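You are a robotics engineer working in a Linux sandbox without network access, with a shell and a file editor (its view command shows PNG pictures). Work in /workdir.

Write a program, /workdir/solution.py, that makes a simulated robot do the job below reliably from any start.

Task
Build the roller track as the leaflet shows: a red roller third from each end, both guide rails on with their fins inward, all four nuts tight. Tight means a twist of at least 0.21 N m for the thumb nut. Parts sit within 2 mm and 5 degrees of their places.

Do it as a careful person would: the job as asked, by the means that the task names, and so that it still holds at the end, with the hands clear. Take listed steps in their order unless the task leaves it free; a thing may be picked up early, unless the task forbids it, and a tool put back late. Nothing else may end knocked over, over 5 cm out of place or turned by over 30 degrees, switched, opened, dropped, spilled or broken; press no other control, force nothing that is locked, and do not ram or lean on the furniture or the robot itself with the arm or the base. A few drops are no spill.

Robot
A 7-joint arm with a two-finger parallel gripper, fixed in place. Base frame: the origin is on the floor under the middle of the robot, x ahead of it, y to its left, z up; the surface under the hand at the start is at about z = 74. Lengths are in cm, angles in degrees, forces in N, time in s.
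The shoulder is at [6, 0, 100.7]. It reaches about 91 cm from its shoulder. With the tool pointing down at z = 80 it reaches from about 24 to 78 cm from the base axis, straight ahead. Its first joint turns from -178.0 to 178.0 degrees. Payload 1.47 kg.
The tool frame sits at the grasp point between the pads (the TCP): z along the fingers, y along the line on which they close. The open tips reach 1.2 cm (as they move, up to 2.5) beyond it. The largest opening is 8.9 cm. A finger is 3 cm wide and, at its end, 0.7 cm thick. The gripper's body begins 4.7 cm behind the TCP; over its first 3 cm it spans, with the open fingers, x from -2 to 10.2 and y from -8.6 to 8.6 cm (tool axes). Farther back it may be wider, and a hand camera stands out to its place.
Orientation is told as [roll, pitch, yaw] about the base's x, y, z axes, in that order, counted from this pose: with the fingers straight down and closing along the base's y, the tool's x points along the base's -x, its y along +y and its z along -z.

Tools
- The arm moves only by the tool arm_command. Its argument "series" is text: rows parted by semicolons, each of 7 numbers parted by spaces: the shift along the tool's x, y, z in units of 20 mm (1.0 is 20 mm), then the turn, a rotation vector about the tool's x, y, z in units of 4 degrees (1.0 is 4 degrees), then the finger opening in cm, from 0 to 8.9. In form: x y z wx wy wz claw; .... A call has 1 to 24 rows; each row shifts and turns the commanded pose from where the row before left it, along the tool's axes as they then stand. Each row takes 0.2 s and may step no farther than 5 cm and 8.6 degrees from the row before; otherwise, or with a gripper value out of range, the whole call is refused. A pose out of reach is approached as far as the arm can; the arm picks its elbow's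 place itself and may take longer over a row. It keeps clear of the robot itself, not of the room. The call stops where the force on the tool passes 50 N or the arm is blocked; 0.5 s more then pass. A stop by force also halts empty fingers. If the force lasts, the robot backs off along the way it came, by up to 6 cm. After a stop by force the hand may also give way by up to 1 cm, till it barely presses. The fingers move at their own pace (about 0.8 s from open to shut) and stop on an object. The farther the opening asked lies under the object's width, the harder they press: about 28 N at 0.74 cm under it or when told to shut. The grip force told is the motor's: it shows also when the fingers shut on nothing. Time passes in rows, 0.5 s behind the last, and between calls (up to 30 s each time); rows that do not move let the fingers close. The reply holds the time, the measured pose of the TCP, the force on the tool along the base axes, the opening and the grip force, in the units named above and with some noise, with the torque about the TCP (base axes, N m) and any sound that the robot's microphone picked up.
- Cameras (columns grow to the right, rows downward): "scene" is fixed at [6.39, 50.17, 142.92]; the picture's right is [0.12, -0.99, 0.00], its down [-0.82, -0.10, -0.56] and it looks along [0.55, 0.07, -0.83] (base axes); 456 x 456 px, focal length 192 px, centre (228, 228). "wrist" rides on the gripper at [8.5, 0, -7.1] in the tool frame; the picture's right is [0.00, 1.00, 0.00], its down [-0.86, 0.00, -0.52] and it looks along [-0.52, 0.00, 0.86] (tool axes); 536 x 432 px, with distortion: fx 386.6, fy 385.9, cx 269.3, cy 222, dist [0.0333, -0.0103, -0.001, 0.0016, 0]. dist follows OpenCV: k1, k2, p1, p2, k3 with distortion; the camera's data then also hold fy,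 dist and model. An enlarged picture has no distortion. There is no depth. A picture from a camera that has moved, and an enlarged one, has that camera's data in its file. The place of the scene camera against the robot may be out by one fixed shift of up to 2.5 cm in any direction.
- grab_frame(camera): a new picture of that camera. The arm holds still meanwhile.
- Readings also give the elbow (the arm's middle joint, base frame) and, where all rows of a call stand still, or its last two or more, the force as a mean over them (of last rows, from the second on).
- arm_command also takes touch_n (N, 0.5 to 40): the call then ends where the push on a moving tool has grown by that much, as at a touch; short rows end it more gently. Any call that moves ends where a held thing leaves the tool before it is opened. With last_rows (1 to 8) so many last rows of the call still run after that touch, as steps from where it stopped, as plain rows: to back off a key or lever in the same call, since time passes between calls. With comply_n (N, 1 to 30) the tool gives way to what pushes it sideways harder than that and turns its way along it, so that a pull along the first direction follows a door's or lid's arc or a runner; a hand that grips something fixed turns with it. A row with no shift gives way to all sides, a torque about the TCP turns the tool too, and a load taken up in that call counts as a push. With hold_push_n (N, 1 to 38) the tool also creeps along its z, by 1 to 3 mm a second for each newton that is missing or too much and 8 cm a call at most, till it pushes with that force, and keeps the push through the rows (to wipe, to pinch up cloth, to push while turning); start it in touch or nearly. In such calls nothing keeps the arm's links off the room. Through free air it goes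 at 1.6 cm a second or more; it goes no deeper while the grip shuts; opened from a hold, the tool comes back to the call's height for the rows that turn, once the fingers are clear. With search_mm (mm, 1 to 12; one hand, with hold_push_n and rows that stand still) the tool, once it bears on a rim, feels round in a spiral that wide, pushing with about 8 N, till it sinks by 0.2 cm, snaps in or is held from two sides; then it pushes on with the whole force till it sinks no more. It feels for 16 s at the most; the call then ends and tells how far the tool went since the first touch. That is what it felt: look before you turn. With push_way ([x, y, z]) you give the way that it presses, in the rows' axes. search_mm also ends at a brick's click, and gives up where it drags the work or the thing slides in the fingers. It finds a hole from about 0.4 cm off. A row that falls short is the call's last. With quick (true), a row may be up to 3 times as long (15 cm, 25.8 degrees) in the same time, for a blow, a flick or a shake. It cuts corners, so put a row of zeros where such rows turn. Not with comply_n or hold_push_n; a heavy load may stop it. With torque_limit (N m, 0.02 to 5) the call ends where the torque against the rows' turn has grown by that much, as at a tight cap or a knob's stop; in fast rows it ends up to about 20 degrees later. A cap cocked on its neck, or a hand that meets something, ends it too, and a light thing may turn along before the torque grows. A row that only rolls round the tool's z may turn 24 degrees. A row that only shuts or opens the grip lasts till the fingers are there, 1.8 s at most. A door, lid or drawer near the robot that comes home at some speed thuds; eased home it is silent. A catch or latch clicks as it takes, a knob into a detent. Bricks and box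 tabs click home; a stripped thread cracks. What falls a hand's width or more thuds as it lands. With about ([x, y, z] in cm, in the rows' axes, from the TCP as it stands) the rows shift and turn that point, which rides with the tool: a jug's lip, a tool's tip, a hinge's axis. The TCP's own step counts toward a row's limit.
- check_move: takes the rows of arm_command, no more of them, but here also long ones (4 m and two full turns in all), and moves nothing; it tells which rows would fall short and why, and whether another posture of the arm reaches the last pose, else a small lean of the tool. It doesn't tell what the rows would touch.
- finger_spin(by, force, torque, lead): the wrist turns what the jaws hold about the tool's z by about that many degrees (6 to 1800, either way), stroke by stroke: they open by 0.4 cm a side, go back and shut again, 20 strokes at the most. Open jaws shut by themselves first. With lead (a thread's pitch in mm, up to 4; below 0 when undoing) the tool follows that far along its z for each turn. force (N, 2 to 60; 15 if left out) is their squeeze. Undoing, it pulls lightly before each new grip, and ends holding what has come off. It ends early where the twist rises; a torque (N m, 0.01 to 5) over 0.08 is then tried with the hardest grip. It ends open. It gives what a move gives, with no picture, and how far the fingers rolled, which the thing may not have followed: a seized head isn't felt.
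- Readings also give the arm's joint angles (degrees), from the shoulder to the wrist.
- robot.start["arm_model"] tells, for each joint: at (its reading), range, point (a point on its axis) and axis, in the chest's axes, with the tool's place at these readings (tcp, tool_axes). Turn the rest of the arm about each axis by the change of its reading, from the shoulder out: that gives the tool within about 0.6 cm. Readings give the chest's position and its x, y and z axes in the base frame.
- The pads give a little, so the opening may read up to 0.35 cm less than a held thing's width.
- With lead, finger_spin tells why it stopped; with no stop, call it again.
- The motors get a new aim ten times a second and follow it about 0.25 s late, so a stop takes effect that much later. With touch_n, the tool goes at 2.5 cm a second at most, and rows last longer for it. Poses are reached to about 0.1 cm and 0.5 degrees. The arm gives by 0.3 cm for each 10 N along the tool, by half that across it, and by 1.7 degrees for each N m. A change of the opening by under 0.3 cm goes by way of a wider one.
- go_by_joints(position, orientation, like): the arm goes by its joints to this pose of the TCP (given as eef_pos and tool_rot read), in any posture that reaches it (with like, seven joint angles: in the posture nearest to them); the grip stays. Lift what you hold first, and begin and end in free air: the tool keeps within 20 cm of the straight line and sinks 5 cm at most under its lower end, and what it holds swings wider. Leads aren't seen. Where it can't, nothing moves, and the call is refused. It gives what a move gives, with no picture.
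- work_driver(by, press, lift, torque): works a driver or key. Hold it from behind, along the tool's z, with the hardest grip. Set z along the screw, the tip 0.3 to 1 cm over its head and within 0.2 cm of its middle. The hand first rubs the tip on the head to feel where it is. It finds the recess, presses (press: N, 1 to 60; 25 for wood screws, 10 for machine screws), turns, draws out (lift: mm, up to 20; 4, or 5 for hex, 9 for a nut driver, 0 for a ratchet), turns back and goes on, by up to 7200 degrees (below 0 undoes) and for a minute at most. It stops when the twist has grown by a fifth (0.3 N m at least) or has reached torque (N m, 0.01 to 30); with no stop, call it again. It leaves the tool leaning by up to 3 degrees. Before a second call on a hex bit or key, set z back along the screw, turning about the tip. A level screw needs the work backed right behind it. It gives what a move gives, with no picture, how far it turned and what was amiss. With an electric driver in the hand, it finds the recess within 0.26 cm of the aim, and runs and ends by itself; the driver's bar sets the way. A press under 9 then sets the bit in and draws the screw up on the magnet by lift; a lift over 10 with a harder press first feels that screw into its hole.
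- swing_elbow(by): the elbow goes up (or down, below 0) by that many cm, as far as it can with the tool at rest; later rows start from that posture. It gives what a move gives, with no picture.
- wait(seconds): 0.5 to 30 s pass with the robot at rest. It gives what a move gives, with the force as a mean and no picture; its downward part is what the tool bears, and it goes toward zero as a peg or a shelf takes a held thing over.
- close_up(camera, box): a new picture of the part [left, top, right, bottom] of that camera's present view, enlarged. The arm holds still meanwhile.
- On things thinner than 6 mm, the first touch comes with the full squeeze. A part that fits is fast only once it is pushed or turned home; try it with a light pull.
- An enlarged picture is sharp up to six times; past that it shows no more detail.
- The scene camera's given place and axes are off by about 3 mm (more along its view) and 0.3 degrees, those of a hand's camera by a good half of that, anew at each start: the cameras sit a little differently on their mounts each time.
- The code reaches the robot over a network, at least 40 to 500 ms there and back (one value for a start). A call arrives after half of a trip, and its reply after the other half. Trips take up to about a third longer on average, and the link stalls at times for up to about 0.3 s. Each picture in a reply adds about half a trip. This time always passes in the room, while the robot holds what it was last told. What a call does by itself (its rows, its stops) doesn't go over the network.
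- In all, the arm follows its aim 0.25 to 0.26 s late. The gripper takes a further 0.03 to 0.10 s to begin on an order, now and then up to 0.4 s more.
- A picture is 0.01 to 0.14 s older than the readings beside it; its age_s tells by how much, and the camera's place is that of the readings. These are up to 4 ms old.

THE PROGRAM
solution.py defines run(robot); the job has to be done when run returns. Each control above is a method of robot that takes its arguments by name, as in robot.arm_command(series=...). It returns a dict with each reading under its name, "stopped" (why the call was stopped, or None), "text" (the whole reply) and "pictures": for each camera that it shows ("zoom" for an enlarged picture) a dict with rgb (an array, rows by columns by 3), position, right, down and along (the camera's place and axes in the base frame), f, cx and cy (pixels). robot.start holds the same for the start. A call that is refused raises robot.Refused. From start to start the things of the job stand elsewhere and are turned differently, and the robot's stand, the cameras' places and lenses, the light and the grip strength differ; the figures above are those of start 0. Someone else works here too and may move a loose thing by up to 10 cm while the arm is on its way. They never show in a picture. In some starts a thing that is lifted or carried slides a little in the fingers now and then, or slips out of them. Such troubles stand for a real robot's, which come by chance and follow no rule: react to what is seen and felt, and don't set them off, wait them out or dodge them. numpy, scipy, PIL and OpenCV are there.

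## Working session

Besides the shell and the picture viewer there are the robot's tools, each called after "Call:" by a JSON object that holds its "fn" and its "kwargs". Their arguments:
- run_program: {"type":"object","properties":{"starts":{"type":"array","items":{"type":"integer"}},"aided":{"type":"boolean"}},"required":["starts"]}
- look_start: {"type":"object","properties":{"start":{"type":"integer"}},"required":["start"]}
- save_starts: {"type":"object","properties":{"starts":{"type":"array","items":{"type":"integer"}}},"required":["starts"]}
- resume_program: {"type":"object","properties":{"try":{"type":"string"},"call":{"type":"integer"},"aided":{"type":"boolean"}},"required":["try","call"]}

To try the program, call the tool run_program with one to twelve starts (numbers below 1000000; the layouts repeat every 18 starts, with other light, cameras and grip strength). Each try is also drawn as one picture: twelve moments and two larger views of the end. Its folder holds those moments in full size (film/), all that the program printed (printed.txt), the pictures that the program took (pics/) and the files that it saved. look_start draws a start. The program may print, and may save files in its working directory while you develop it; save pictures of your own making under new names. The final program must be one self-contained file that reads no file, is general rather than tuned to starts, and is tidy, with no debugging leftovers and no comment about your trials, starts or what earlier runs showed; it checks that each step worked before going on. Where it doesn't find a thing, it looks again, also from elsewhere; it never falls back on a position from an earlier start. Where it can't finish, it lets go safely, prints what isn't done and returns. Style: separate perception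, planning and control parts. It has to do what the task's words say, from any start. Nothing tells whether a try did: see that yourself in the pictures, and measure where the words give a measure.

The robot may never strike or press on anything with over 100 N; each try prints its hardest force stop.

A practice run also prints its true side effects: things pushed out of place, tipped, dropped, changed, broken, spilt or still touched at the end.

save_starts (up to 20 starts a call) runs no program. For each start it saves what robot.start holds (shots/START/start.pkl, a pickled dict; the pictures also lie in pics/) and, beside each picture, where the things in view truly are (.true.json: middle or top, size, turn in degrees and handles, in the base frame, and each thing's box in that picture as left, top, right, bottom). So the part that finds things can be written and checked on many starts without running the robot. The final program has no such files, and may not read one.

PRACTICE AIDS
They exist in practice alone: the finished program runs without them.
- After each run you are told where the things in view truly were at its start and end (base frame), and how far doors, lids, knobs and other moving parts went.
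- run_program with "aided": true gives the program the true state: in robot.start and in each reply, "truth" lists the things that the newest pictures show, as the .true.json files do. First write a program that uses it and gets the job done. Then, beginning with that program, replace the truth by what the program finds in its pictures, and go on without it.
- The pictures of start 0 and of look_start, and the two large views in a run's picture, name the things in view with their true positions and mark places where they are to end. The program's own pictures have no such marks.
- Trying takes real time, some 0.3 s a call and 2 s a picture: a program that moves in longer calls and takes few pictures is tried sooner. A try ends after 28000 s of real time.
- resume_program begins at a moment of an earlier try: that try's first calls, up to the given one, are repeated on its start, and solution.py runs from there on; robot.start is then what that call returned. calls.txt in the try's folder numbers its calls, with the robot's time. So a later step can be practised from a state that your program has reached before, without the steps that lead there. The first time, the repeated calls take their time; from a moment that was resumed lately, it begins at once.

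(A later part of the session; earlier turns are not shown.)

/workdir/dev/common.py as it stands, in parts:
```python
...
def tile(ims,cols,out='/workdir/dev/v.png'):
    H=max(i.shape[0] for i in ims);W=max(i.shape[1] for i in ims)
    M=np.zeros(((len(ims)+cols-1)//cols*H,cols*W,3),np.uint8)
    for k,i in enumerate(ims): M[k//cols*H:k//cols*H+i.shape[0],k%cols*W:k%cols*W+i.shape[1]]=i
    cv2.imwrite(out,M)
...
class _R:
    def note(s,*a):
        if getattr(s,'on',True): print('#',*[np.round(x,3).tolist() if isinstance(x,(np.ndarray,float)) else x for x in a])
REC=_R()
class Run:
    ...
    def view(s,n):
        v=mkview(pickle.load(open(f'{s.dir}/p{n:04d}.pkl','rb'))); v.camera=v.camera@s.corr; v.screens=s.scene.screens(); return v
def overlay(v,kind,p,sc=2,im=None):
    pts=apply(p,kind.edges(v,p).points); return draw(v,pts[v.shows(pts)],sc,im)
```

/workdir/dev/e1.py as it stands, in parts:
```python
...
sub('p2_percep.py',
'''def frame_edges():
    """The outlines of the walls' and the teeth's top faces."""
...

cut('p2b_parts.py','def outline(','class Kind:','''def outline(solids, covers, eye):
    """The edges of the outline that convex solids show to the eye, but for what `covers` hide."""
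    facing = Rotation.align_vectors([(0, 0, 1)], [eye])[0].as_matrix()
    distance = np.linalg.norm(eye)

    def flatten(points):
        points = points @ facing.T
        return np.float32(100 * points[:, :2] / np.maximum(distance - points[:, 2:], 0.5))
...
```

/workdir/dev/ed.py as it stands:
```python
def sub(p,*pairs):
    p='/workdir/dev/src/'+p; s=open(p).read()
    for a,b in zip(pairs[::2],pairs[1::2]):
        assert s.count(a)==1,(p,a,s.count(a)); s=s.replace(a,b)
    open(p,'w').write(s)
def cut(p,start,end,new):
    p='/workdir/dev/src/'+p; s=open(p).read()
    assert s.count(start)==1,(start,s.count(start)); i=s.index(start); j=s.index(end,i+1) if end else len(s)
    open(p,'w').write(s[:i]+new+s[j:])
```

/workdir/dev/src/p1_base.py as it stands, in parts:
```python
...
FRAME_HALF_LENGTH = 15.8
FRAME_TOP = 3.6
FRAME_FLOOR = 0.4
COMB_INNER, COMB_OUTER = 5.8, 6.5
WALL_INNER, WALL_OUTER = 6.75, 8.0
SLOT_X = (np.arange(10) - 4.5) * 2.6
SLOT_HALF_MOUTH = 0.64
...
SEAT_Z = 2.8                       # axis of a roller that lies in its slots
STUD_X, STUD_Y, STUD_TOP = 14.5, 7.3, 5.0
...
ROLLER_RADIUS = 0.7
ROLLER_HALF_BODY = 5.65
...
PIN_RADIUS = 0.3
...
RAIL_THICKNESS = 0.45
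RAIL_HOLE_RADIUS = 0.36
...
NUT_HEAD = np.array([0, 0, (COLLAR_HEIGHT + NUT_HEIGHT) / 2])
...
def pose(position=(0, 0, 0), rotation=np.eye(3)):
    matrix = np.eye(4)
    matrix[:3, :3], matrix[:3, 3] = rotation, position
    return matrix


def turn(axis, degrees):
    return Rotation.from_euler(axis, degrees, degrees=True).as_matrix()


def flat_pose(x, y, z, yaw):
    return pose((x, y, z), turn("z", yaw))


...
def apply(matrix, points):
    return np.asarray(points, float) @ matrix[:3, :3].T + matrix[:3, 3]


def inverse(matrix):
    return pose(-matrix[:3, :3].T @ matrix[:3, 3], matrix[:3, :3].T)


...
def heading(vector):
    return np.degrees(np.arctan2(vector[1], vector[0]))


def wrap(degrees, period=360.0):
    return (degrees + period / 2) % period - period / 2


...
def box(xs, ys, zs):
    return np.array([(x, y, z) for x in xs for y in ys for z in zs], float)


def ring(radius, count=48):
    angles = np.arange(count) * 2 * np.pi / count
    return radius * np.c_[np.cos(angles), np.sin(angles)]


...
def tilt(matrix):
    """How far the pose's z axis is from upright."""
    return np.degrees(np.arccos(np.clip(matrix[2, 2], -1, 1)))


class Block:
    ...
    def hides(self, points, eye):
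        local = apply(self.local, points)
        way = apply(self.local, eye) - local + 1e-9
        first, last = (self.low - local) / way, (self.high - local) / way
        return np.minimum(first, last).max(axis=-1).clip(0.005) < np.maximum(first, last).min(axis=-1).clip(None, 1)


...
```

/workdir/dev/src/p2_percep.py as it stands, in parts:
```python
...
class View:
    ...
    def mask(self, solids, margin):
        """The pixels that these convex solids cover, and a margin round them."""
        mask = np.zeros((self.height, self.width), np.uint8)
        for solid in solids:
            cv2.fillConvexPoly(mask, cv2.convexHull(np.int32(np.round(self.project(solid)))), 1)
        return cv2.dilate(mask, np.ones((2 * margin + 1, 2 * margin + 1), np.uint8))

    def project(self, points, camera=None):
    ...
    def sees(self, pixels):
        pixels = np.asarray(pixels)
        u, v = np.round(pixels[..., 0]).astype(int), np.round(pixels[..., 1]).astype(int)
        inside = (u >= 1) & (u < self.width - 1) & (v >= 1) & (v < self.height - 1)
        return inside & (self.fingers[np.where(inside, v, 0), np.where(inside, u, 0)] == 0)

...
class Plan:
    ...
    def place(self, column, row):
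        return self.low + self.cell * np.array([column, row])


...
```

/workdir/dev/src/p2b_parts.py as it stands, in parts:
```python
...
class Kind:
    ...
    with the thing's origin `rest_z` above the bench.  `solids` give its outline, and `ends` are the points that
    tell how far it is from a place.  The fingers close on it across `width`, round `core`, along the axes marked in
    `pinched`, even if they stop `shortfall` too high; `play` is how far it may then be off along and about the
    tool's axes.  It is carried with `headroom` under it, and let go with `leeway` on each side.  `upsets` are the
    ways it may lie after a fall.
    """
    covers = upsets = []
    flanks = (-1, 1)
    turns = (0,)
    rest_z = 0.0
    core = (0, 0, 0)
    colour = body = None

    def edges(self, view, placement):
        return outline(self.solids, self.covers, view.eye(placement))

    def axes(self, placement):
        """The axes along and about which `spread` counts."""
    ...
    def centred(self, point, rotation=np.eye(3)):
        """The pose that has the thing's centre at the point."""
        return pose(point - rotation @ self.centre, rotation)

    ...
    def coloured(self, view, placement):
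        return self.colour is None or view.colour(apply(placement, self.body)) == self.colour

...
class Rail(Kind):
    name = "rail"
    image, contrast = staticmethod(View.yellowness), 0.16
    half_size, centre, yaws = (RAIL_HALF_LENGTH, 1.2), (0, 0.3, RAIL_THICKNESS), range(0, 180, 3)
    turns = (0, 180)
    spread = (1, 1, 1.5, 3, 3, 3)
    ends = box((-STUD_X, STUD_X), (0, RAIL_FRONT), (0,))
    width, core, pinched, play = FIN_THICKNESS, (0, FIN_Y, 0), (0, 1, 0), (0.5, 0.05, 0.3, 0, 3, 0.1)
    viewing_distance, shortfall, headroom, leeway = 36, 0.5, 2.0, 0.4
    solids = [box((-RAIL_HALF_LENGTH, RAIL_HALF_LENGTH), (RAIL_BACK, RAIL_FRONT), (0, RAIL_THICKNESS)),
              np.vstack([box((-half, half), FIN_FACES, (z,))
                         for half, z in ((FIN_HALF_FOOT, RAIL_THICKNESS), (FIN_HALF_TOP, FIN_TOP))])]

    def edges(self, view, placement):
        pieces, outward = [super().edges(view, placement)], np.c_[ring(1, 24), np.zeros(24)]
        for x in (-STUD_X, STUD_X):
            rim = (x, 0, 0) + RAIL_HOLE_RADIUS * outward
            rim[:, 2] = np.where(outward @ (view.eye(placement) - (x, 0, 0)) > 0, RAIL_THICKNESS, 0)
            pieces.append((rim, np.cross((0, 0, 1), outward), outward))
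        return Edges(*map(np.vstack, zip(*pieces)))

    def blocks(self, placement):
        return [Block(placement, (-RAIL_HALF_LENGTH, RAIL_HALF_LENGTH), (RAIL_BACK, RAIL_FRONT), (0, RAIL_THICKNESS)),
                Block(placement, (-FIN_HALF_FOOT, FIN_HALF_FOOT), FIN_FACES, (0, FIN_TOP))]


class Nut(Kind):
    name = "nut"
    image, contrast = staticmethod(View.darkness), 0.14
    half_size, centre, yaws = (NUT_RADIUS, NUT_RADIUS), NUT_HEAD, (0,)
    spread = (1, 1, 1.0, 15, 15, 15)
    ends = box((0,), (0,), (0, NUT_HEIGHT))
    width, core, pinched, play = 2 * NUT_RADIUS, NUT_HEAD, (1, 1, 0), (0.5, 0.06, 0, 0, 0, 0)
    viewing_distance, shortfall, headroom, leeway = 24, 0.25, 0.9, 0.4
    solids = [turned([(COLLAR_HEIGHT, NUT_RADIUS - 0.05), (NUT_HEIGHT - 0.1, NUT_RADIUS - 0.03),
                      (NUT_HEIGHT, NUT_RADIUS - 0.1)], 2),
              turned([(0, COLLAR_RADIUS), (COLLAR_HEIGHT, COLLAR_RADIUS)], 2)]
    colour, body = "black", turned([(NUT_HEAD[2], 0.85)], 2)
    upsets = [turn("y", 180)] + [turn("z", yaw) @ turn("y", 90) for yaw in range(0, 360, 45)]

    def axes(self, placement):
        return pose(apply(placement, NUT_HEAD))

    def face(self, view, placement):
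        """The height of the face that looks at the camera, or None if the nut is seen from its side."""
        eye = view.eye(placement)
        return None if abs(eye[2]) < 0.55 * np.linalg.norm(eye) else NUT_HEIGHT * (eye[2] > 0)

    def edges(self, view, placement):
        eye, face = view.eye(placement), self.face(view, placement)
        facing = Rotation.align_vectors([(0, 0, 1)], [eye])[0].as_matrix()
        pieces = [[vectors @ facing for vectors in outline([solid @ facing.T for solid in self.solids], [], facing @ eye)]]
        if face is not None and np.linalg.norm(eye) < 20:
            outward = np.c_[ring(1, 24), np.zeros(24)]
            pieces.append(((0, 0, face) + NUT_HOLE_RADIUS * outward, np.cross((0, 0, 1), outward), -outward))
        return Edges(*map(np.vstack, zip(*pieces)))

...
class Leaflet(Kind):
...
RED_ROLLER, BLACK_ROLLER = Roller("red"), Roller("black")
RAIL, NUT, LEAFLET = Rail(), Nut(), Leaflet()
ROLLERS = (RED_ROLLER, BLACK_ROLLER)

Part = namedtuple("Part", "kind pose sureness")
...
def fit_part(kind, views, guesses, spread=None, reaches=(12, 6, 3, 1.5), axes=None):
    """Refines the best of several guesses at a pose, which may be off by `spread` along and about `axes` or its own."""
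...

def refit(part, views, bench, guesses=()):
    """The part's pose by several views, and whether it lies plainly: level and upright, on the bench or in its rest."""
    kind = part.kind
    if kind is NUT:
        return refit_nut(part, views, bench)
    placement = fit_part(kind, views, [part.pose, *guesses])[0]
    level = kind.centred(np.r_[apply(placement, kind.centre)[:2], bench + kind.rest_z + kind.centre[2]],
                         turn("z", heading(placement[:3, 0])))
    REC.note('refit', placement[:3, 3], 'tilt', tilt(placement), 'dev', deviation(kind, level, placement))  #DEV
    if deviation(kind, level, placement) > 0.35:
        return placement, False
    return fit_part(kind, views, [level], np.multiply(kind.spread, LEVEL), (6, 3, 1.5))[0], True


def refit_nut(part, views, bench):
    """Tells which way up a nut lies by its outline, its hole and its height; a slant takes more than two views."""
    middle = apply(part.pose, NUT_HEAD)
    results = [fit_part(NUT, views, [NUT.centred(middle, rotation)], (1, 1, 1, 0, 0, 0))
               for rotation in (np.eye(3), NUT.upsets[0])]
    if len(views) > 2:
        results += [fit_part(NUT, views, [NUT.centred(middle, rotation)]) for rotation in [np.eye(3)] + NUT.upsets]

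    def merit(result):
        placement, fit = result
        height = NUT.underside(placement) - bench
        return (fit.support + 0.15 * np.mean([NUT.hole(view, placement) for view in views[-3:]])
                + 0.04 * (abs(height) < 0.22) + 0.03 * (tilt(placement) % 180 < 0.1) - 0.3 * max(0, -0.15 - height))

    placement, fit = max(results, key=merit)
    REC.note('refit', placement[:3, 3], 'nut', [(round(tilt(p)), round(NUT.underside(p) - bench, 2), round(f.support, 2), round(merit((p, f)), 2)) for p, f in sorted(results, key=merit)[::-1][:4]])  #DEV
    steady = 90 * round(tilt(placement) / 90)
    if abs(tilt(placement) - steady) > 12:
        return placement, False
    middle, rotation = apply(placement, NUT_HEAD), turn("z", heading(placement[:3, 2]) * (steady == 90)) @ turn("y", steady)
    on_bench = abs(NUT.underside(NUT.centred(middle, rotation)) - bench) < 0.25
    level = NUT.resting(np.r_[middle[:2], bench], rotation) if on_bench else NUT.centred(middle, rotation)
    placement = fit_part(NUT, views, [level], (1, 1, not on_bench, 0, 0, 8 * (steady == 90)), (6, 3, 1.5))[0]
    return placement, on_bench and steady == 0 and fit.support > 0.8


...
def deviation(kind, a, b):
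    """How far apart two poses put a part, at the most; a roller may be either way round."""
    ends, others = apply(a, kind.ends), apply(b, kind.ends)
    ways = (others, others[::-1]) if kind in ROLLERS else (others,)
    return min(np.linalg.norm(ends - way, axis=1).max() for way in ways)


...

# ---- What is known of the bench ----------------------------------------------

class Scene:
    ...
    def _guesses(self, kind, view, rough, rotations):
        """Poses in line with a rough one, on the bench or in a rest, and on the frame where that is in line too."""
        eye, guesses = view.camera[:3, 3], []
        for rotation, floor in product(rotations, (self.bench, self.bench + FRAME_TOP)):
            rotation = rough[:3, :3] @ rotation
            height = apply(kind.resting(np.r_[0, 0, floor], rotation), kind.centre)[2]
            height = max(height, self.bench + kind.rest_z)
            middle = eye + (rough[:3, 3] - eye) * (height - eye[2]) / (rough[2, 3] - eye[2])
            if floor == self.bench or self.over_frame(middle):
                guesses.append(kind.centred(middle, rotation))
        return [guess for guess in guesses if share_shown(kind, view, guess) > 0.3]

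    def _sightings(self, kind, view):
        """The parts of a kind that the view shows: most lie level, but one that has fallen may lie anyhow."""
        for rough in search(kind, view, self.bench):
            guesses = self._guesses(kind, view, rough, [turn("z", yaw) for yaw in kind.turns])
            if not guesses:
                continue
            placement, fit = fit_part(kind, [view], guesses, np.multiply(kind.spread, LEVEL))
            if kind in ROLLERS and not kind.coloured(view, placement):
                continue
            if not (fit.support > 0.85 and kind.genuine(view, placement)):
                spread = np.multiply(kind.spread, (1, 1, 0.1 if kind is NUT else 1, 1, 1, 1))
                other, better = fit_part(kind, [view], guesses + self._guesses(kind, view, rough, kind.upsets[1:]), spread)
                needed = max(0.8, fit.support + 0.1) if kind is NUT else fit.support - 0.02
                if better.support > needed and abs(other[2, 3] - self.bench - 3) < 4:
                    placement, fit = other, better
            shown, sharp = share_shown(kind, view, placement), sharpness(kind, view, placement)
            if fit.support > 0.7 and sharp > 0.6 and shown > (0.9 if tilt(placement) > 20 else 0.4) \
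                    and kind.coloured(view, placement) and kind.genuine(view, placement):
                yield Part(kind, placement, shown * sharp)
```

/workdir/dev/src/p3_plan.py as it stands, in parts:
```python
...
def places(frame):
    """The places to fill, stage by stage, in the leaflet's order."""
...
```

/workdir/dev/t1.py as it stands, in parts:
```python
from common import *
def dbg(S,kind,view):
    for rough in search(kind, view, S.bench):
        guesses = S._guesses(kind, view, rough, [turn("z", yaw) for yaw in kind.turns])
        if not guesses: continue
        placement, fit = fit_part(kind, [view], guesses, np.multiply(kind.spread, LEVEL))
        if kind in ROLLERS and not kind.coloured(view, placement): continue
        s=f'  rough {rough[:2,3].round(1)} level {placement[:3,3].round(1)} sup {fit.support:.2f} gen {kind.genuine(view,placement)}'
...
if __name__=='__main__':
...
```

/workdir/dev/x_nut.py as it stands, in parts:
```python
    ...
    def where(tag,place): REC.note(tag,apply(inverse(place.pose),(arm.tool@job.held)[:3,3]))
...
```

```bash
cd /workdir/dev; python3 - <<'E'
s=open('e1.py').read()
open('e1.py','w').write(s[:s.index("cut('p2b_parts.py'")])
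E
cat >> e1.py <<'E'
sub('p2b_parts.py',
'''def outline(solids, covers, eye):
    """The edges of the outline that convex solids show to an eye above them, but for what `covers` hide."""
    def flatten(points):
        return np.float32(100 * (points[:, :2] - eye[:2]) / np.maximum(eye[2] - points[:, 2:], 0.5))

    step = 0.007 * max(eye[2], 8)
''','''def outline(solids, covers, view, placement):
    """The edges of the outline that placed convex solids show to a camera above them, but for what `covers` hide."""
    def flatten(points):
        rays = apply(placement, points) - view.camera[:3, 3]
        return np.float32(100 * rays[:, :2] / np.maximum(-rays[:, 2:], 0.5))

    step = 0.007 * max(view.camera[2, 3] - placement[2, 3], 8)
''',
'return outline(self.solids, self.covers, view.eye(placement))','return outline(self.solids, self.covers, view, placement)',
'''    turns = (0, 180)
''','''    turns = (0, 180)
    upsets = [turn("z", yaw) @ turn("x", roll) for yaw in turns for roll in (131.7, -90)]
''',
'''        pieces, outward = [super().edges(view, placement)], np.c_[ring(1, 24), np.zeros(24)]
        for x in (-STUD_X, STUD_X):
            rim = (x, 0, 0) + RAIL_HOLE_RADIUS * outward
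            rim[:, 2] = np.where(outward @ (view.eye(placement) - (x, 0, 0)) > 0, RAIL_THICKNESS, 0)
''','''        pieces, outward = [super().edges(view, placement)], np.c_[ring(1, 24), np.zeros(24)]
        for x in (-STUD_X, STUD_X):
            rim, eye = (x, 0, 0) + RAIL_HOLE_RADIUS * outward, view.eye(placement) - (x, 0, 0)
            rim[:, 2] = np.where(eye[2] * (outward @ eye) > 0, RAIL_THICKNESS, 0)
''',
'''class Nut(Kind):
''','''class FallenRail(Rail):
    """A rail that is held by its plate, as its fin cannot be reached."""
    width, core, pinched = RAIL_THICKNESS, (0, 0, RAIL_THICKNESS / 2), (0, 0, 1)
    leeway = 0.8


class Nut(Kind):
''',
'''    upsets = [turn("y", 180)] + [turn("z", yaw) @ turn("y", 90) for yaw in range(0, 360, 45)]
''','''    upsets = [turn("z", yaw) @ turn("y", 90) for yaw in range(0, 360, 45)]
''',
'''        eye, face = view.eye(placement), self.face(view, placement)
        facing = Rotation.align_vectors([(0, 0, 1)], [eye])[0].as_matrix()
        pieces = [[vectors @ facing for vectors in outline([solid @ facing.T for solid in self.solids], [], facing @ eye)]]
        if face is not None and np.linalg.norm(eye) < 20:
''','''        pieces, face = [super().edges(view, placement)], self.face(view, placement)
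        if face is not None and np.linalg.norm(view.eye(placement)) < 20:
''',
'''RAIL, NUT, LEAFLET = Rail(), Nut(), Leaflet()
''','''RAIL, FALLEN_RAIL, NUT, LEAFLET = Rail(), FallenRail(), Nut(), Leaflet()
''',
'''    middle = apply(part.pose, NUT_HEAD)
    results = [fit_part(NUT, views, [NUT.centred(middle, rotation)], (1, 1, 1, 0, 0, 0))
               for rotation in (np.eye(3), NUT.upsets[0])]
    if len(views) > 2:
        results += [fit_part(NUT, views, [NUT.centred(middle, rotation)]) for rotation in [np.eye(3)] + NUT.upsets]
''','''    middle, flat = apply(part.pose, NUT_HEAD), [np.eye(3), turn("y", 180)]
    results = [fit_part(NUT, views, [NUT.centred(middle, rotation)], (1, 1, 1, 0, 0, 0)) for rotation in flat]
    if len(views) > 2:
        results += [fit_part(NUT, views, [NUT.centred(middle, rotation)]) for rotation in flat + NUT.upsets]
''',
'''def refit(part, views, bench, guesses=()):
    """The part's pose by several views, and whether it lies plainly: level and upright, on the bench or in its rest."""
    kind = part.kind
    if kind is NUT:
        return refit_nut(part, views, bench)
    placement = fit_part(kind, views, [part.pose, *guesses])[0]
''','''def refit(part, views, bench, guesses=()):
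    """The part's pose by several views, and whether it lies plainly: level and upright, on the bench or in its rest.

    With more than two views, all the ways that it may lie are tried.
    """
    kind, guesses = part.kind, [part.pose, *guesses]
    if kind is NUT:
        return refit_nut(part, views, bench)
    if kind is RAIL and len(views) > 2:
        middle, along = apply(guesses[-1], kind.centre), turn("z", heading(guesses[-1][:3, 0]))
        guesses += [kind.centred(middle, along @ way) for way in [turn("z", yaw) for yaw in kind.turns] + kind.upsets]
    placement = fit_part(kind, views, guesses)[0]
''',
'kind.upsets[1:]), spread)','kind.upsets), spread)',
'''shown > (0.9 if tilt(placement) > 20 else 0.4)''','''shown > (0.9 if kind is NUT and tilt(placement) > 20 else 0.4)''',
)
E
python3 e1.py; sed -i 's/frame_edges()/FRAME_EDGES/g' t_*.py; cat > t8.py <<'E'
from t1 import *
REC.on=False
for run,ns in (('018_start7',(37,39,174,178)),('018_start12',(41,43,45,114))):
    R=Run(run); L=inverse(R.frame); ims=[]
    for n in ns:
        try: v=R.view(n)
        except Exception as e: print('no',n); continue
        print(run,n,v.eye(R.frame).round(0)); dbg(R.scene,RAIL,v)
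        for p in R.scene._sightings(RAIL,v):
            q=L@p.pose; print('   =>',q[:3,3].round(2),round(heading(q[:3,0])),'roll',round(np.degrees(np.arctan2(q[2,1],q[2,2]))),round(p.sureness,2))
E
sed -i 's/kind.upsets\[1:\]/kind.upsets/' t1.py; python3 t8.py
```

```text
018_start7 37 [ 2.  7. 36.]
  rough [51.3 35.3] level [51.3 35.  74. ] sup 0.62 gen True | free [50.3 34.7 74.3] tilt 99 sup 0.71 gen True shown 1.00 sharp 0.71 col True
  rough [54.5 43.9] level [54.7 44.1 74. ] sup 0.91 gen True | free [54.7 44.1 74.2] tilt 3 sup 0.96 gen True shown 1.00 sharp 1.00 col True
   => [1.16 0.38 0.26] 0 roll -99 0.71
   => [-2.46 10.15  0.  ] 179 roll 0 1.0
018_start7 39 [-2. 15. 36.]
  rough [50.4 36.3] level [50.8 35.2 74. ] sup 0.96 gen True | free [51.  35.2 74.4] tilt 3 sup 0.95 gen True shown 0.81 sharp 0.98 col True
  rough [53.2 44.9] level [53.6 45.2 74. ] sup 0.58 gen True | free [53.9 45.1 75.4] tilt 2 sup 0.72 gen True shown 1.00 sharp 0.68 col True
   => [1.08 1.13 0.  ] 0 roll 0 0.78
   => [-3.7  10.29  1.37] 179 roll -1 0.68
018_start7 174 [ 1. 12. 36.]
  rough [42.4 29.1] level [43.7 30.3 77.6] sup 1.00 gen True | free [46.1 32.5 82.7] tilt 102 sup 1.00 gen True shown 0.57 sharp 1.00 col True
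  rough [58.2 43.1] level [58.2 43.1 74. ] sup 0.41 gen True | free [57.2 42.7 75. ] tilt 135 sup 0.88 gen True shown 1.00 sharp 0.86 col True
   => [-0.43 -7.39  3.6 ] 0 roll 0 0.65
   => [ 0.31 10.94  0.95] -176 roll 135 0.86
018_start7 178 [ 1. 17. 35.]
  rough [58.7 42.6] level [57.9 42.5 74. ] sup 0.40 gen True | free [57.2 42.7 75. ] tilt 134 sup 0.85 gen True shown 1.00 sharp 0.86 col True
  rough [42.3 29.4] level [44.  30.8 77.6] sup 1.00 gen True | free [44.8 31.5 79.3] tilt 90 sup 1.00 gen True shown 0.39 sharp 1.00 col True
   => [ 0.32 10.93  0.97] -176 roll 134 0.86
018_start12 41 [ 1. -1. 40.]
  rough [53.5 38.7] level [53.7 39.  74. ] sup 0.98 gen True | free [53.5 39.1 74.2] tilt 3 sup 0.98 gen True shown 0.72 sharp 1.00 col True
  rough [50.5 44.9] level [51. 45. 74.] sup 0.19 gen True | free [49.9 44.7 75.6] tilt 132 sup 0.21 gen True shown 0.60 sharp 0.26 col True
   => [ 0.37 10.74  0.  ] -177 roll 0 0.73
018_start12 43 [ 1. 16. 36.]
  rough [53.3 46.4] level [53.  46.6 74. ] sup 0.41 gen True | free [54.3 46.7 75.1] tilt 134 sup 0.88 gen True shown 1.00 sharp 0.86 col True
  rough [53.3 38.6] level [53.7 38.9 74. ] sup 0.86 gen True | free [53.8 38.9 74.1] tilt 3 sup 0.95 gen True shown 1.00 sharp 1.00 col True
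   => [-4.66 16.64  1.09] 4 roll 134 0.86
   => [ 0.42 10.68  0.  ] -177 roll 0 1.0
018_start12 45 [17. 12. 18.]
  rough [53.8 38.2] level [53.8 38.8 74. ] sup 0.87 gen True | free [53.7 38.9 74.7] tilt 2 sup 0.97 gen True shown 0.77 sharp 1.00 col True
  rough [54.6 44.6] level [54.1 44.9 74. ] sup 0.32 gen True | free [55.7 45.5 74.9] tilt 135 sup 0.67 gen True shown 0.56 sharp 0.67 col True
   => [ 0.61 10.72  0.  ] -177 roll 0 0.74
018_start12 114 [ 3. -2. 41.]
  rough [41.5 25.3] level [41.9 25.2 77.6] sup 0.77 gen True | free [42.3 25.8 78.5] tilt 168 sup 0.78 gen True shown 1.00 sharp 0.78 col True
  rough [51.9 43.9] level [53.1 45.  74. ] sup 0.24 gen True | free [53.2 44.1 75.9] tilt 3 sup 0.29 gen True shown 0.30 sharp 0.46 col True
   => [ 1.64 -6.65  4.47] 0 roll 168 0.78
```

```bash
cd /workdir/dev; cat > t9.py <<'E'
from t1 import *
REC.on=False
ims=[]
for run,n in (('018_start7',39),('018_start7',37),('018_start12',114),('018_start12',43)):
    R=Run(run); v=R.view(n); im=None
    for p in R.scene._sightings(RAIL,v): im=overlay(v,RAIL,p.pose,1.5,im)
    ims.append(im)
tile(ims,2)
E
python3 t9.py
```

```text
(no output)
```

View /workdir/dev/v.png

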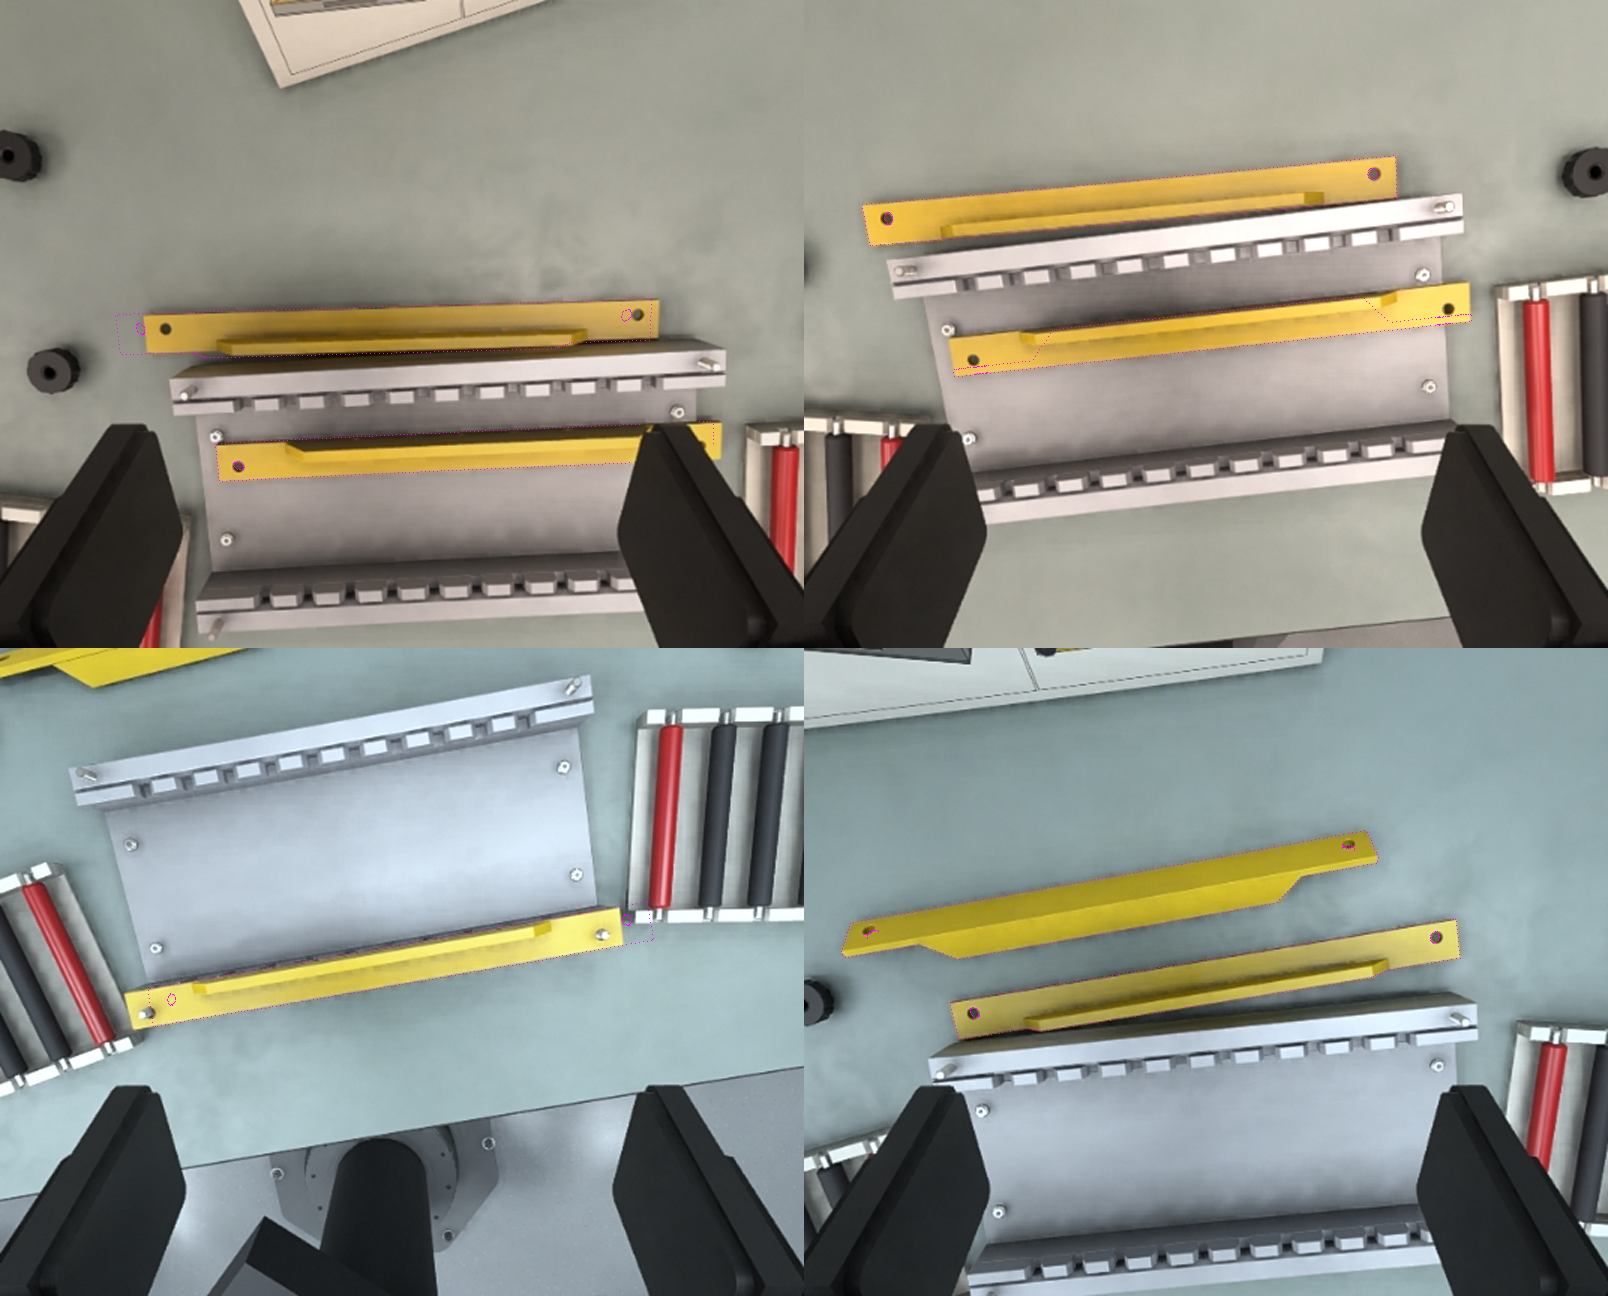

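```bash
cd /workdir/dev; cat > e2.py <<'E'
exec(open('ed.py').read())
sub('p2b_parts.py',
'''    turns = (0,)
    rest_z''','''    turns = slides = (0,)
    rest_z''',
'''    turns = (0, 180)
''','''    turns, slides = (0, 180), (0, -1.3, 1.3)
''',
'''                guesses.append(kind.centred(middle, rotation))
''','''                guesses += [kind.centred(middle, rotation) @ pose((slide, 0, 0)) for slide in kind.slides]
''')
E
python3 e2.py; time python3 t8.py
```

```text
018_start7 37 [ 2.  7. 36.]
  rough [51.3 35.3] level [50.9 35.4 74. ] sup 0.63 gen True | free [50.2 36.4 72.3] tilt 167 sup 0.78 gen True shown 1.00 sharp 0.82 col True
  rough [54.5 43.9] level [54.7 44.1 74. ] sup 0.91 gen True | free [54.7 44.1 74.2] tilt 3 sup 0.96 gen True shown 1.00 sharp 1.00 col True
   => [-2.46 10.15  0.  ] 179 roll 0 1.0
018_start7 39 [-2. 15. 36.]
  rough [50.4 36.3] level [50.8 35.2 74. ] sup 0.96 gen True | free [51.1 35.3 74.6] tilt 4 sup 0.98 gen True shown 0.81 sharp 0.98 col True
  rough [53.2 44.9] level [54.7 44.  74. ] sup 0.82 gen True | free [54.8 44.  74.2] tilt 4 sup 0.90 gen True shown 1.00 sharp 0.91 col True
   => [1.08 1.13 0.  ] 0 roll 0 0.78
   => [-2.32 10.12  0.17] 178 roll -4 0.91
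018_start7 174 [ 1. 12. 36.]
  rough [42.4 29.1] level [42.8 31.2 77.6] sup 1.00 gen True | free [44.7 33.1 81.8] tilt 105 sup 1.00 gen True shown 0.66 sharp 1.00 col True
  rough [58.2 43.1] level [57.3 43.9 74. ] sup 0.42 gen True | free [57.2 42.7 75. ] tilt 135 sup 0.88 gen True shown 1.00 sharp 0.86 col True
   => [-1.73 -7.39  3.6 ] 0 roll 0 0.65
   => [ 0.31 10.94  0.95] -176 roll 135 0.86
018_start7 178 [ 1. 17. 35.]
  rough [58.7 42.6] level [57.9 42.5 74. ] sup 0.40 gen True | free [57.2 42.7 75. ] tilt 134 sup 0.85 gen True shown 1.00 sharp 0.86 col True
  rough [42.3 29.4] level [44.5 29.5 77.6] sup 1.00 gen True | free [44.8 31.5 79.3] tilt 90 sup 1.00 gen True shown 0.39 sharp 1.00 col True
   => [ 0.32 10.93  0.97] -176 roll 134 0.86
018_start12 41 [ 1. -1. 40.]
  rough [53.5 38.7] level [53.7 39.  74. ] sup 0.98 gen True | free [53.5 39.1 74.2] tilt 3 sup 0.98 gen True shown 0.72 sharp 1.00 col True
  rough [50.5 44.9] level [49.9 45.4 74. ] sup 0.20 gen True | free [49.9 44.7 75.6] tilt 132 sup 0.21 gen True shown 0.60 sharp 0.26 col True
   => [ 0.37 10.74  0.  ] -177 roll 0 0.73
018_start12 43 [ 1. 16. 36.]
  rough [53.3 46.4] level [54.3 46.3 74. ] sup 0.45 gen True | free [54.3 46.7 75.1] tilt 134 sup 0.88 gen True shown 1.00 sharp 0.86 col True
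  rough [53.3 38.6] level [53.7 38.9 74. ] sup 0.86 gen True | free [53.8 38.9 74.1] tilt 3 sup 0.95 gen True shown 1.00 sharp 1.00 col True
   => [-4.66 16.64  1.09] 4 roll 134 0.86
   => [ 0.42 10.68  0.  ] -177 roll 0 1.0
018_start12 45 [17. 12. 18.]
  rough [53.8 38.2] level [53.5 39.1 74. ] sup 0.88 gen True | free [53.7 38.9 74.7] tilt 2 sup 0.97 gen True shown 0.77 sharp 1.00 col True
  rough [54.6 44.6] level [57.  42.2 74. ] sup 0.45 gen True | free [54.3 46.7 75. ] tilt 135 sup 0.93 gen True shown 0.50 sharp 0.93 col True
   => [ 0.12 10.69  0.  ] -177 roll 0 0.74
   => [-4.7  16.65  1.01] 4 roll 135 0.47
018_start12 114 [ 3. -2. 41.]
  rough [41.5 25.3] level [40.7 26.3 77.6] sup 0.91 gen True | free [40.6 26.5 78. ] tilt 3 sup 0.97 gen True shown 1.00 sharp 0.99 col True
  rough [51.9 43.9] level [55.2 44.6 74. ] sup 0.48 gen True | free [53.7 46.6 76.1] tilt 91 sup 0.89 gen True shown 0.23 sharp 0.95 col True
   => [ 0.16 -7.38  3.6 ] 0 roll 0 0.96
real	0m26.670s
user	0m26.489s
sys	0m0.360s
```

```bash
cd /workdir/dev; cat > e3.py <<'E'
exec(open('ed.py').read())
sub('p2b_parts.py',
'''# ---- What is known of the bench''','''# ---- Rollers that have fallen onto the frame ---------------------------------

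def resting_rollers(frame, seats, yaws):
    """The middles and directions with which a roller can lie on the frame, and on rollers seated at these x."""
    grid = box(np.arange(-65, 66) * SLOT_PITCH / 10, np.arange(-20, 21) * 0.4, np.radians(yaws))
    ways = np.c_[np.cos(grid[:, 2]), np.sin(grid[:, 2])]
    runs = np.array([0.8, 2, 3, 4, 4.8, 5.6, 6.0, 6.4], np.float32)
    radii = np.where(runs > ROLLER_HALF_BODY, PIN_RADIUS, ROLLER_RADIUS)
    in_slot = np.where(runs > ROLLER_HALF_BODY, SEAT_Z, FRAME_TOP + PIN_RADIUS)

    def axis_heights(end):
        x, y = grid[:, :1] + end * runs * ways[:, :1], np.abs(grid[:, 1:2] + end * runs * ways[:, 1:])
        slotted = (np.abs(wrap(x - SLOT_X[0], SLOT_PITCH)) < SLOT_HALF_MOUTH) & (np.abs(x) < SLOT_X[-1] + 1)
        heights = np.select([(np.abs(x) > FRAME_HALF_LENGTH) | (y > WALL_OUTER), y < COMB_INNER, slotted & (y < WALL_INNER)],
                            [radii, FRAME_FLOOR + radii, in_slot], FRAME_TOP + radii)
        for seat in seats:
            rise = ((radii + ROLLER_RADIUS) ** 2 - (x - seat) ** 2) * (y < ROLLER_HALF_BODY)
            heights = np.maximum(heights, (rise > 0) * (SEAT_Z + np.sqrt(rise.clip(0))))
        return np.float32(heights)

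    back, front = axis_heights(-1)[:, :, None], axis_heights(1)[:, None, :]
    slopes = (front - back) / (runs[:, None] + runs)
    levels = (back + slopes * runs[:, None]).reshape(len(grid), -1)
    directions = np.c_[ways, slopes.reshape(len(grid), -1)[np.arange(len(grid)), levels.argmax(axis=1)]]
    directions /= np.linalg.norm(directions, axis=1, keepdims=True)
    return apply(frame, np.c_[grid[:, :2], levels.max(axis=1)]), directions @ frame[:3, :3].T


def roller_pose(middle, direction):
    return pose(middle, turn("z", heading(direction)) @ turn("y", -np.degrees(np.arcsin(direction[2]))))


def along_rollers(view, image, middles, directions, spots):
    """The image at spots that are given by their distances along and across each roller; 0 where it is not seen."""
    across = np.cross(directions, view.camera[:3, 3] - middles)
    across /= np.linalg.norm(across, axis=1, keepdims=True)
    values = []
    for run, offset in spots:
        pixels = np.round(view.project(middles + run * directions + offset * across)).astype(int)
        values.append(np.where(view.sees(pixels), image[pixels[:, 1] % view.height, pixels[:, 0] % view.width], np.nan))
    return np.array(values)


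def outlined_roller(kind, views, frame, seats):
    """The pose of a roller on the frame whose outline all the views show, other than the seated ones."""
    middles, directions = resting_rollers(frame, seats, range(0, 180, 3))
    sides, ends = list(product(np.linspace(-5.2, 5.2, 6), (-1, 1))), list(product((-1, 1), (-0.3, 0.3)))
    inner = [(run, 0.53 * side) for run, side in sides] + [(5.2 * end, offset) for end, offset in ends]
    outer = [(run, 0.9 * side) for run, side in sides] + [(6.2 * end, offset) for end, offset in ends]
    scores = 0
    for view in views:
        image = cv2.GaussianBlur(kind.image(view), (0, 0), 0.8)
        steps = np.subtract(*(along_rollers(view, image, middles, directions, spots) for spots in (inner, outer)))
        scores += np.nansum(np.tanh(2 * steps / kind.contrast), axis=0)
    for _ in range(4):
        best = scores.argmax()
        guess = roller_pose(middles[best], directions[best])
        placement, fit = fit_part(kind, views, [guess], np.multiply(kind.spread, 0.4), (4, 2.5, 1.5))
        REC.note('outlined', apply(inverse(frame), placement[:3, 3]), heading(placement[:3, 0]) - heading(frame[:3, 0]), tilt(placement), 'score', scores[best] / 16 / len(views), 'sup', fit.support, 'dev', deviation(kind, guess, placement), [kind.coloured(view, placement) for view in views])  #DEV
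        if fit.support > 0.75 and deviation(kind, guess, placement) < 1 and kind.coloured(views[0], placement) \\
                and all(deviation(kind, frame @ flat_pose(seat, 0, SEAT_Z, 90), placement) > 1.2 for seat in seats):
            return placement
        scores[np.linalg.norm(np.cross(middles - middles[best], directions[best]), axis=1) < 0.9] = 0
    return None


def covering_roller(views, frame, seats):
    """The pose of a black roller that lies on the seated ones, where it only shows by the pale teeth that it hides."""
    middles, directions = resting_rollers(frame, seats, [90])
    spots = list(product(np.linspace(-5.6, 5.6, 57), (-0.5, -0.25, 0, 0.25, 0.5)))
    scores = 0
    for view in views:
        tops = cv2.erode(view.mask([apply(frame, top) for top in frame_tops()], 0), np.ones((3, 3), np.uint8))
        green = view.rgb[..., 1]
        black = view.rgb.max(axis=2) < 0.5 * np.median(green[(tops > 0) & (view.fingers == 0)])
        scores += np.nansum(along_rollers(view, np.where(black, 1.0 * tops, -0.5), middles, directions, spots), axis=0)
    best = scores.argmax()
    REC.note('covering', apply(inverse(frame), middles[best]), directions[best, 2], scores[best])  #DEV
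    return roller_pose(middles[best], directions[best]) if scores[best] > 5 else None


def fallen_roller(kind, views, scene):
    """A roller that lies on the frame outside the filled places, if the views show one."""
    seats = [apply(inverse(scene.frame), place.pose[:3, 3])[0] for place in scene.filled if place.kind in ROLLERS]
    placement = outlined_roller(kind, views, scene.frame, seats)
    if placement is None and kind is BLACK_ROLLER:
        placement = covering_roller(views, scene.frame, seats)
    return None if placement is None else Part(kind, placement, 1.0)


# ---- What is known of the bench''')
E
python3 e3.py; cat > t10.py <<'E'
from common import *
for run,ns,fill in (('018_start6',(453,433,439),(1,2,3,4,5,6,7,8)),('018_start6',(453,441,429),(1,2,3,4,5,6,7,8)),('018_start2',(430,408,414),(0,1,2,3,4,5,6,7,8)),('018_start2',(430,418,414),(0,1,2,3,4,5,6,7,8)),('016_start0',(202,),range(10)),('016_start17',(207,),range(10))):
    R=Run(run); P=places(R.frame)
    R.scene.filled=[p for p in P[0]+P[1] if int(p.name.split()[-1])-1 in fill]
    vs=[R.view(n) for n in ns]
    print(run,ns); t=time.time()
    fallen_roller(BLACK_ROLLER,vs,R.scene); covering_roller(vs,R.frame,SLOT_X[list(fill)]); print(time.time()-t)
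E
python3 t10.py
```

```text
018_start6 (453, 433, 439)
# outlined [-11.796, -0.463, 2.582] 91.199 14.794 score 0.7093193 sup 0.979 dev 0.389 [True, True, True]
# covering [-2.86, -0.8, 4.019] -0.05 21.5
3.015540361404419
018_start6 (453, 441, 429)
# outlined [-11.798, -0.485, 2.595] 91.16 14.649 score 0.9838252 sup 0.969 dev 0.367 [True, True, True]
# covering [-2.86, -1.2, 4.04] -0.054 53.0
2.8022286891937256
018_start2 (430, 408, 414)
# outlined [3.396, -0.331, 4.268] 93.822 2.001 score 0.61854225 sup 0.403 dev 0.276 [True, True, True]
# outlined [0.669, -0.065, 4.113] 90.038 0.134 score 0.5725748 sup 0.746 dev 0.233 [True, True, True]
# outlined [-11.277, -5.071, 3.608] 0.806 1.522 score 0.5710814 sup 0.417 dev 0.708 [True, True, False]
# outlined [-1.792, -0.064, 4.217] 89.97 0.5 score 0.55627346 sup 0.698 dev 0.376 [True, True, True]
# covering [3.38, 0.0, 4.1] 0.0 -1.0
# covering [3.38, 0.0, 4.1] 0.0 -1.0
3.275343418121338
018_start2 (430, 418, 414)
# outlined [-2.029, -0.018, 3.937] 89.83 0.274 score 0.6674683 sup 0.641 dev 0.088 [True, True, True]
# outlined [0.485, -0.033, 3.882] 90.008 0.026 score 0.66544443 sup 0.659 dev 0.096 [True, True, True]
# outlined [3.014, -0.013, 3.927] 89.825 0.065 score 0.6081961 sup 0.725 dev 0.13 [True, True, True]
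# outlined [-5.076, -5.005, 4.006] -0.132 1.102 score 0.600178 sup 0.424 dev 0.608 [True, True, True]
# covering [-4.94, 0.0, 3.9] 0.0 -2.0
# covering [-4.94, 0.0, 3.9] 0.0 -2.0
3.1337852478027344
016_start0 (202,)
# outlined [11.558, 0.17, 3.175] 89.929 0.32 score 0.9957259 sup 0.979 dev 1.056 [True]
# outlined [6.46, -0.146, 3.114] 89.863 0.578 score 0.96213984 sup 0.949 dev 1.171 [False]
# outlined [8.911, -0.268, 3.494] 89.889 0.715 score 0.9537399 sup 0.918 dev 0.768 [True]
# outlined [-11.511, -0.135, 3.466] 89.928 0.21 score 0.9216857 sup 0.938 dev 0.781 [True]
# covering [-8.06, 0.0, 3.9] 0.0 0.0
# covering [-8.06, 0.0, 3.9] 0.0 0.0
1.6255791187286377
016_start17 (207,)
# outlined [-11.573, -0.048, 2.998] 89.893 0.143 score 0.9652083 sup 0.938 dev 1.238 [True]
# outlined [11.557, 0.149, 3.404] 89.939 0.081 score 0.89689916 sup 0.959 dev 0.834 [True]
# outlined [-8.866, -0.068, 3.658] 90.128 0.756 score 0.8782084 sup 0.89 dev 0.68 [True]
# outlined [6.47, -0.078, 3.373] 89.512 1.529 score 0.87724185 sup 0.929 dev 0.997 [False]
# covering [-8.06, 0.0, 3.9] 0.0 0.0
# covering [-8.06, 0.0, 3.9] 0.0 0.0
1.5962204933166504
```

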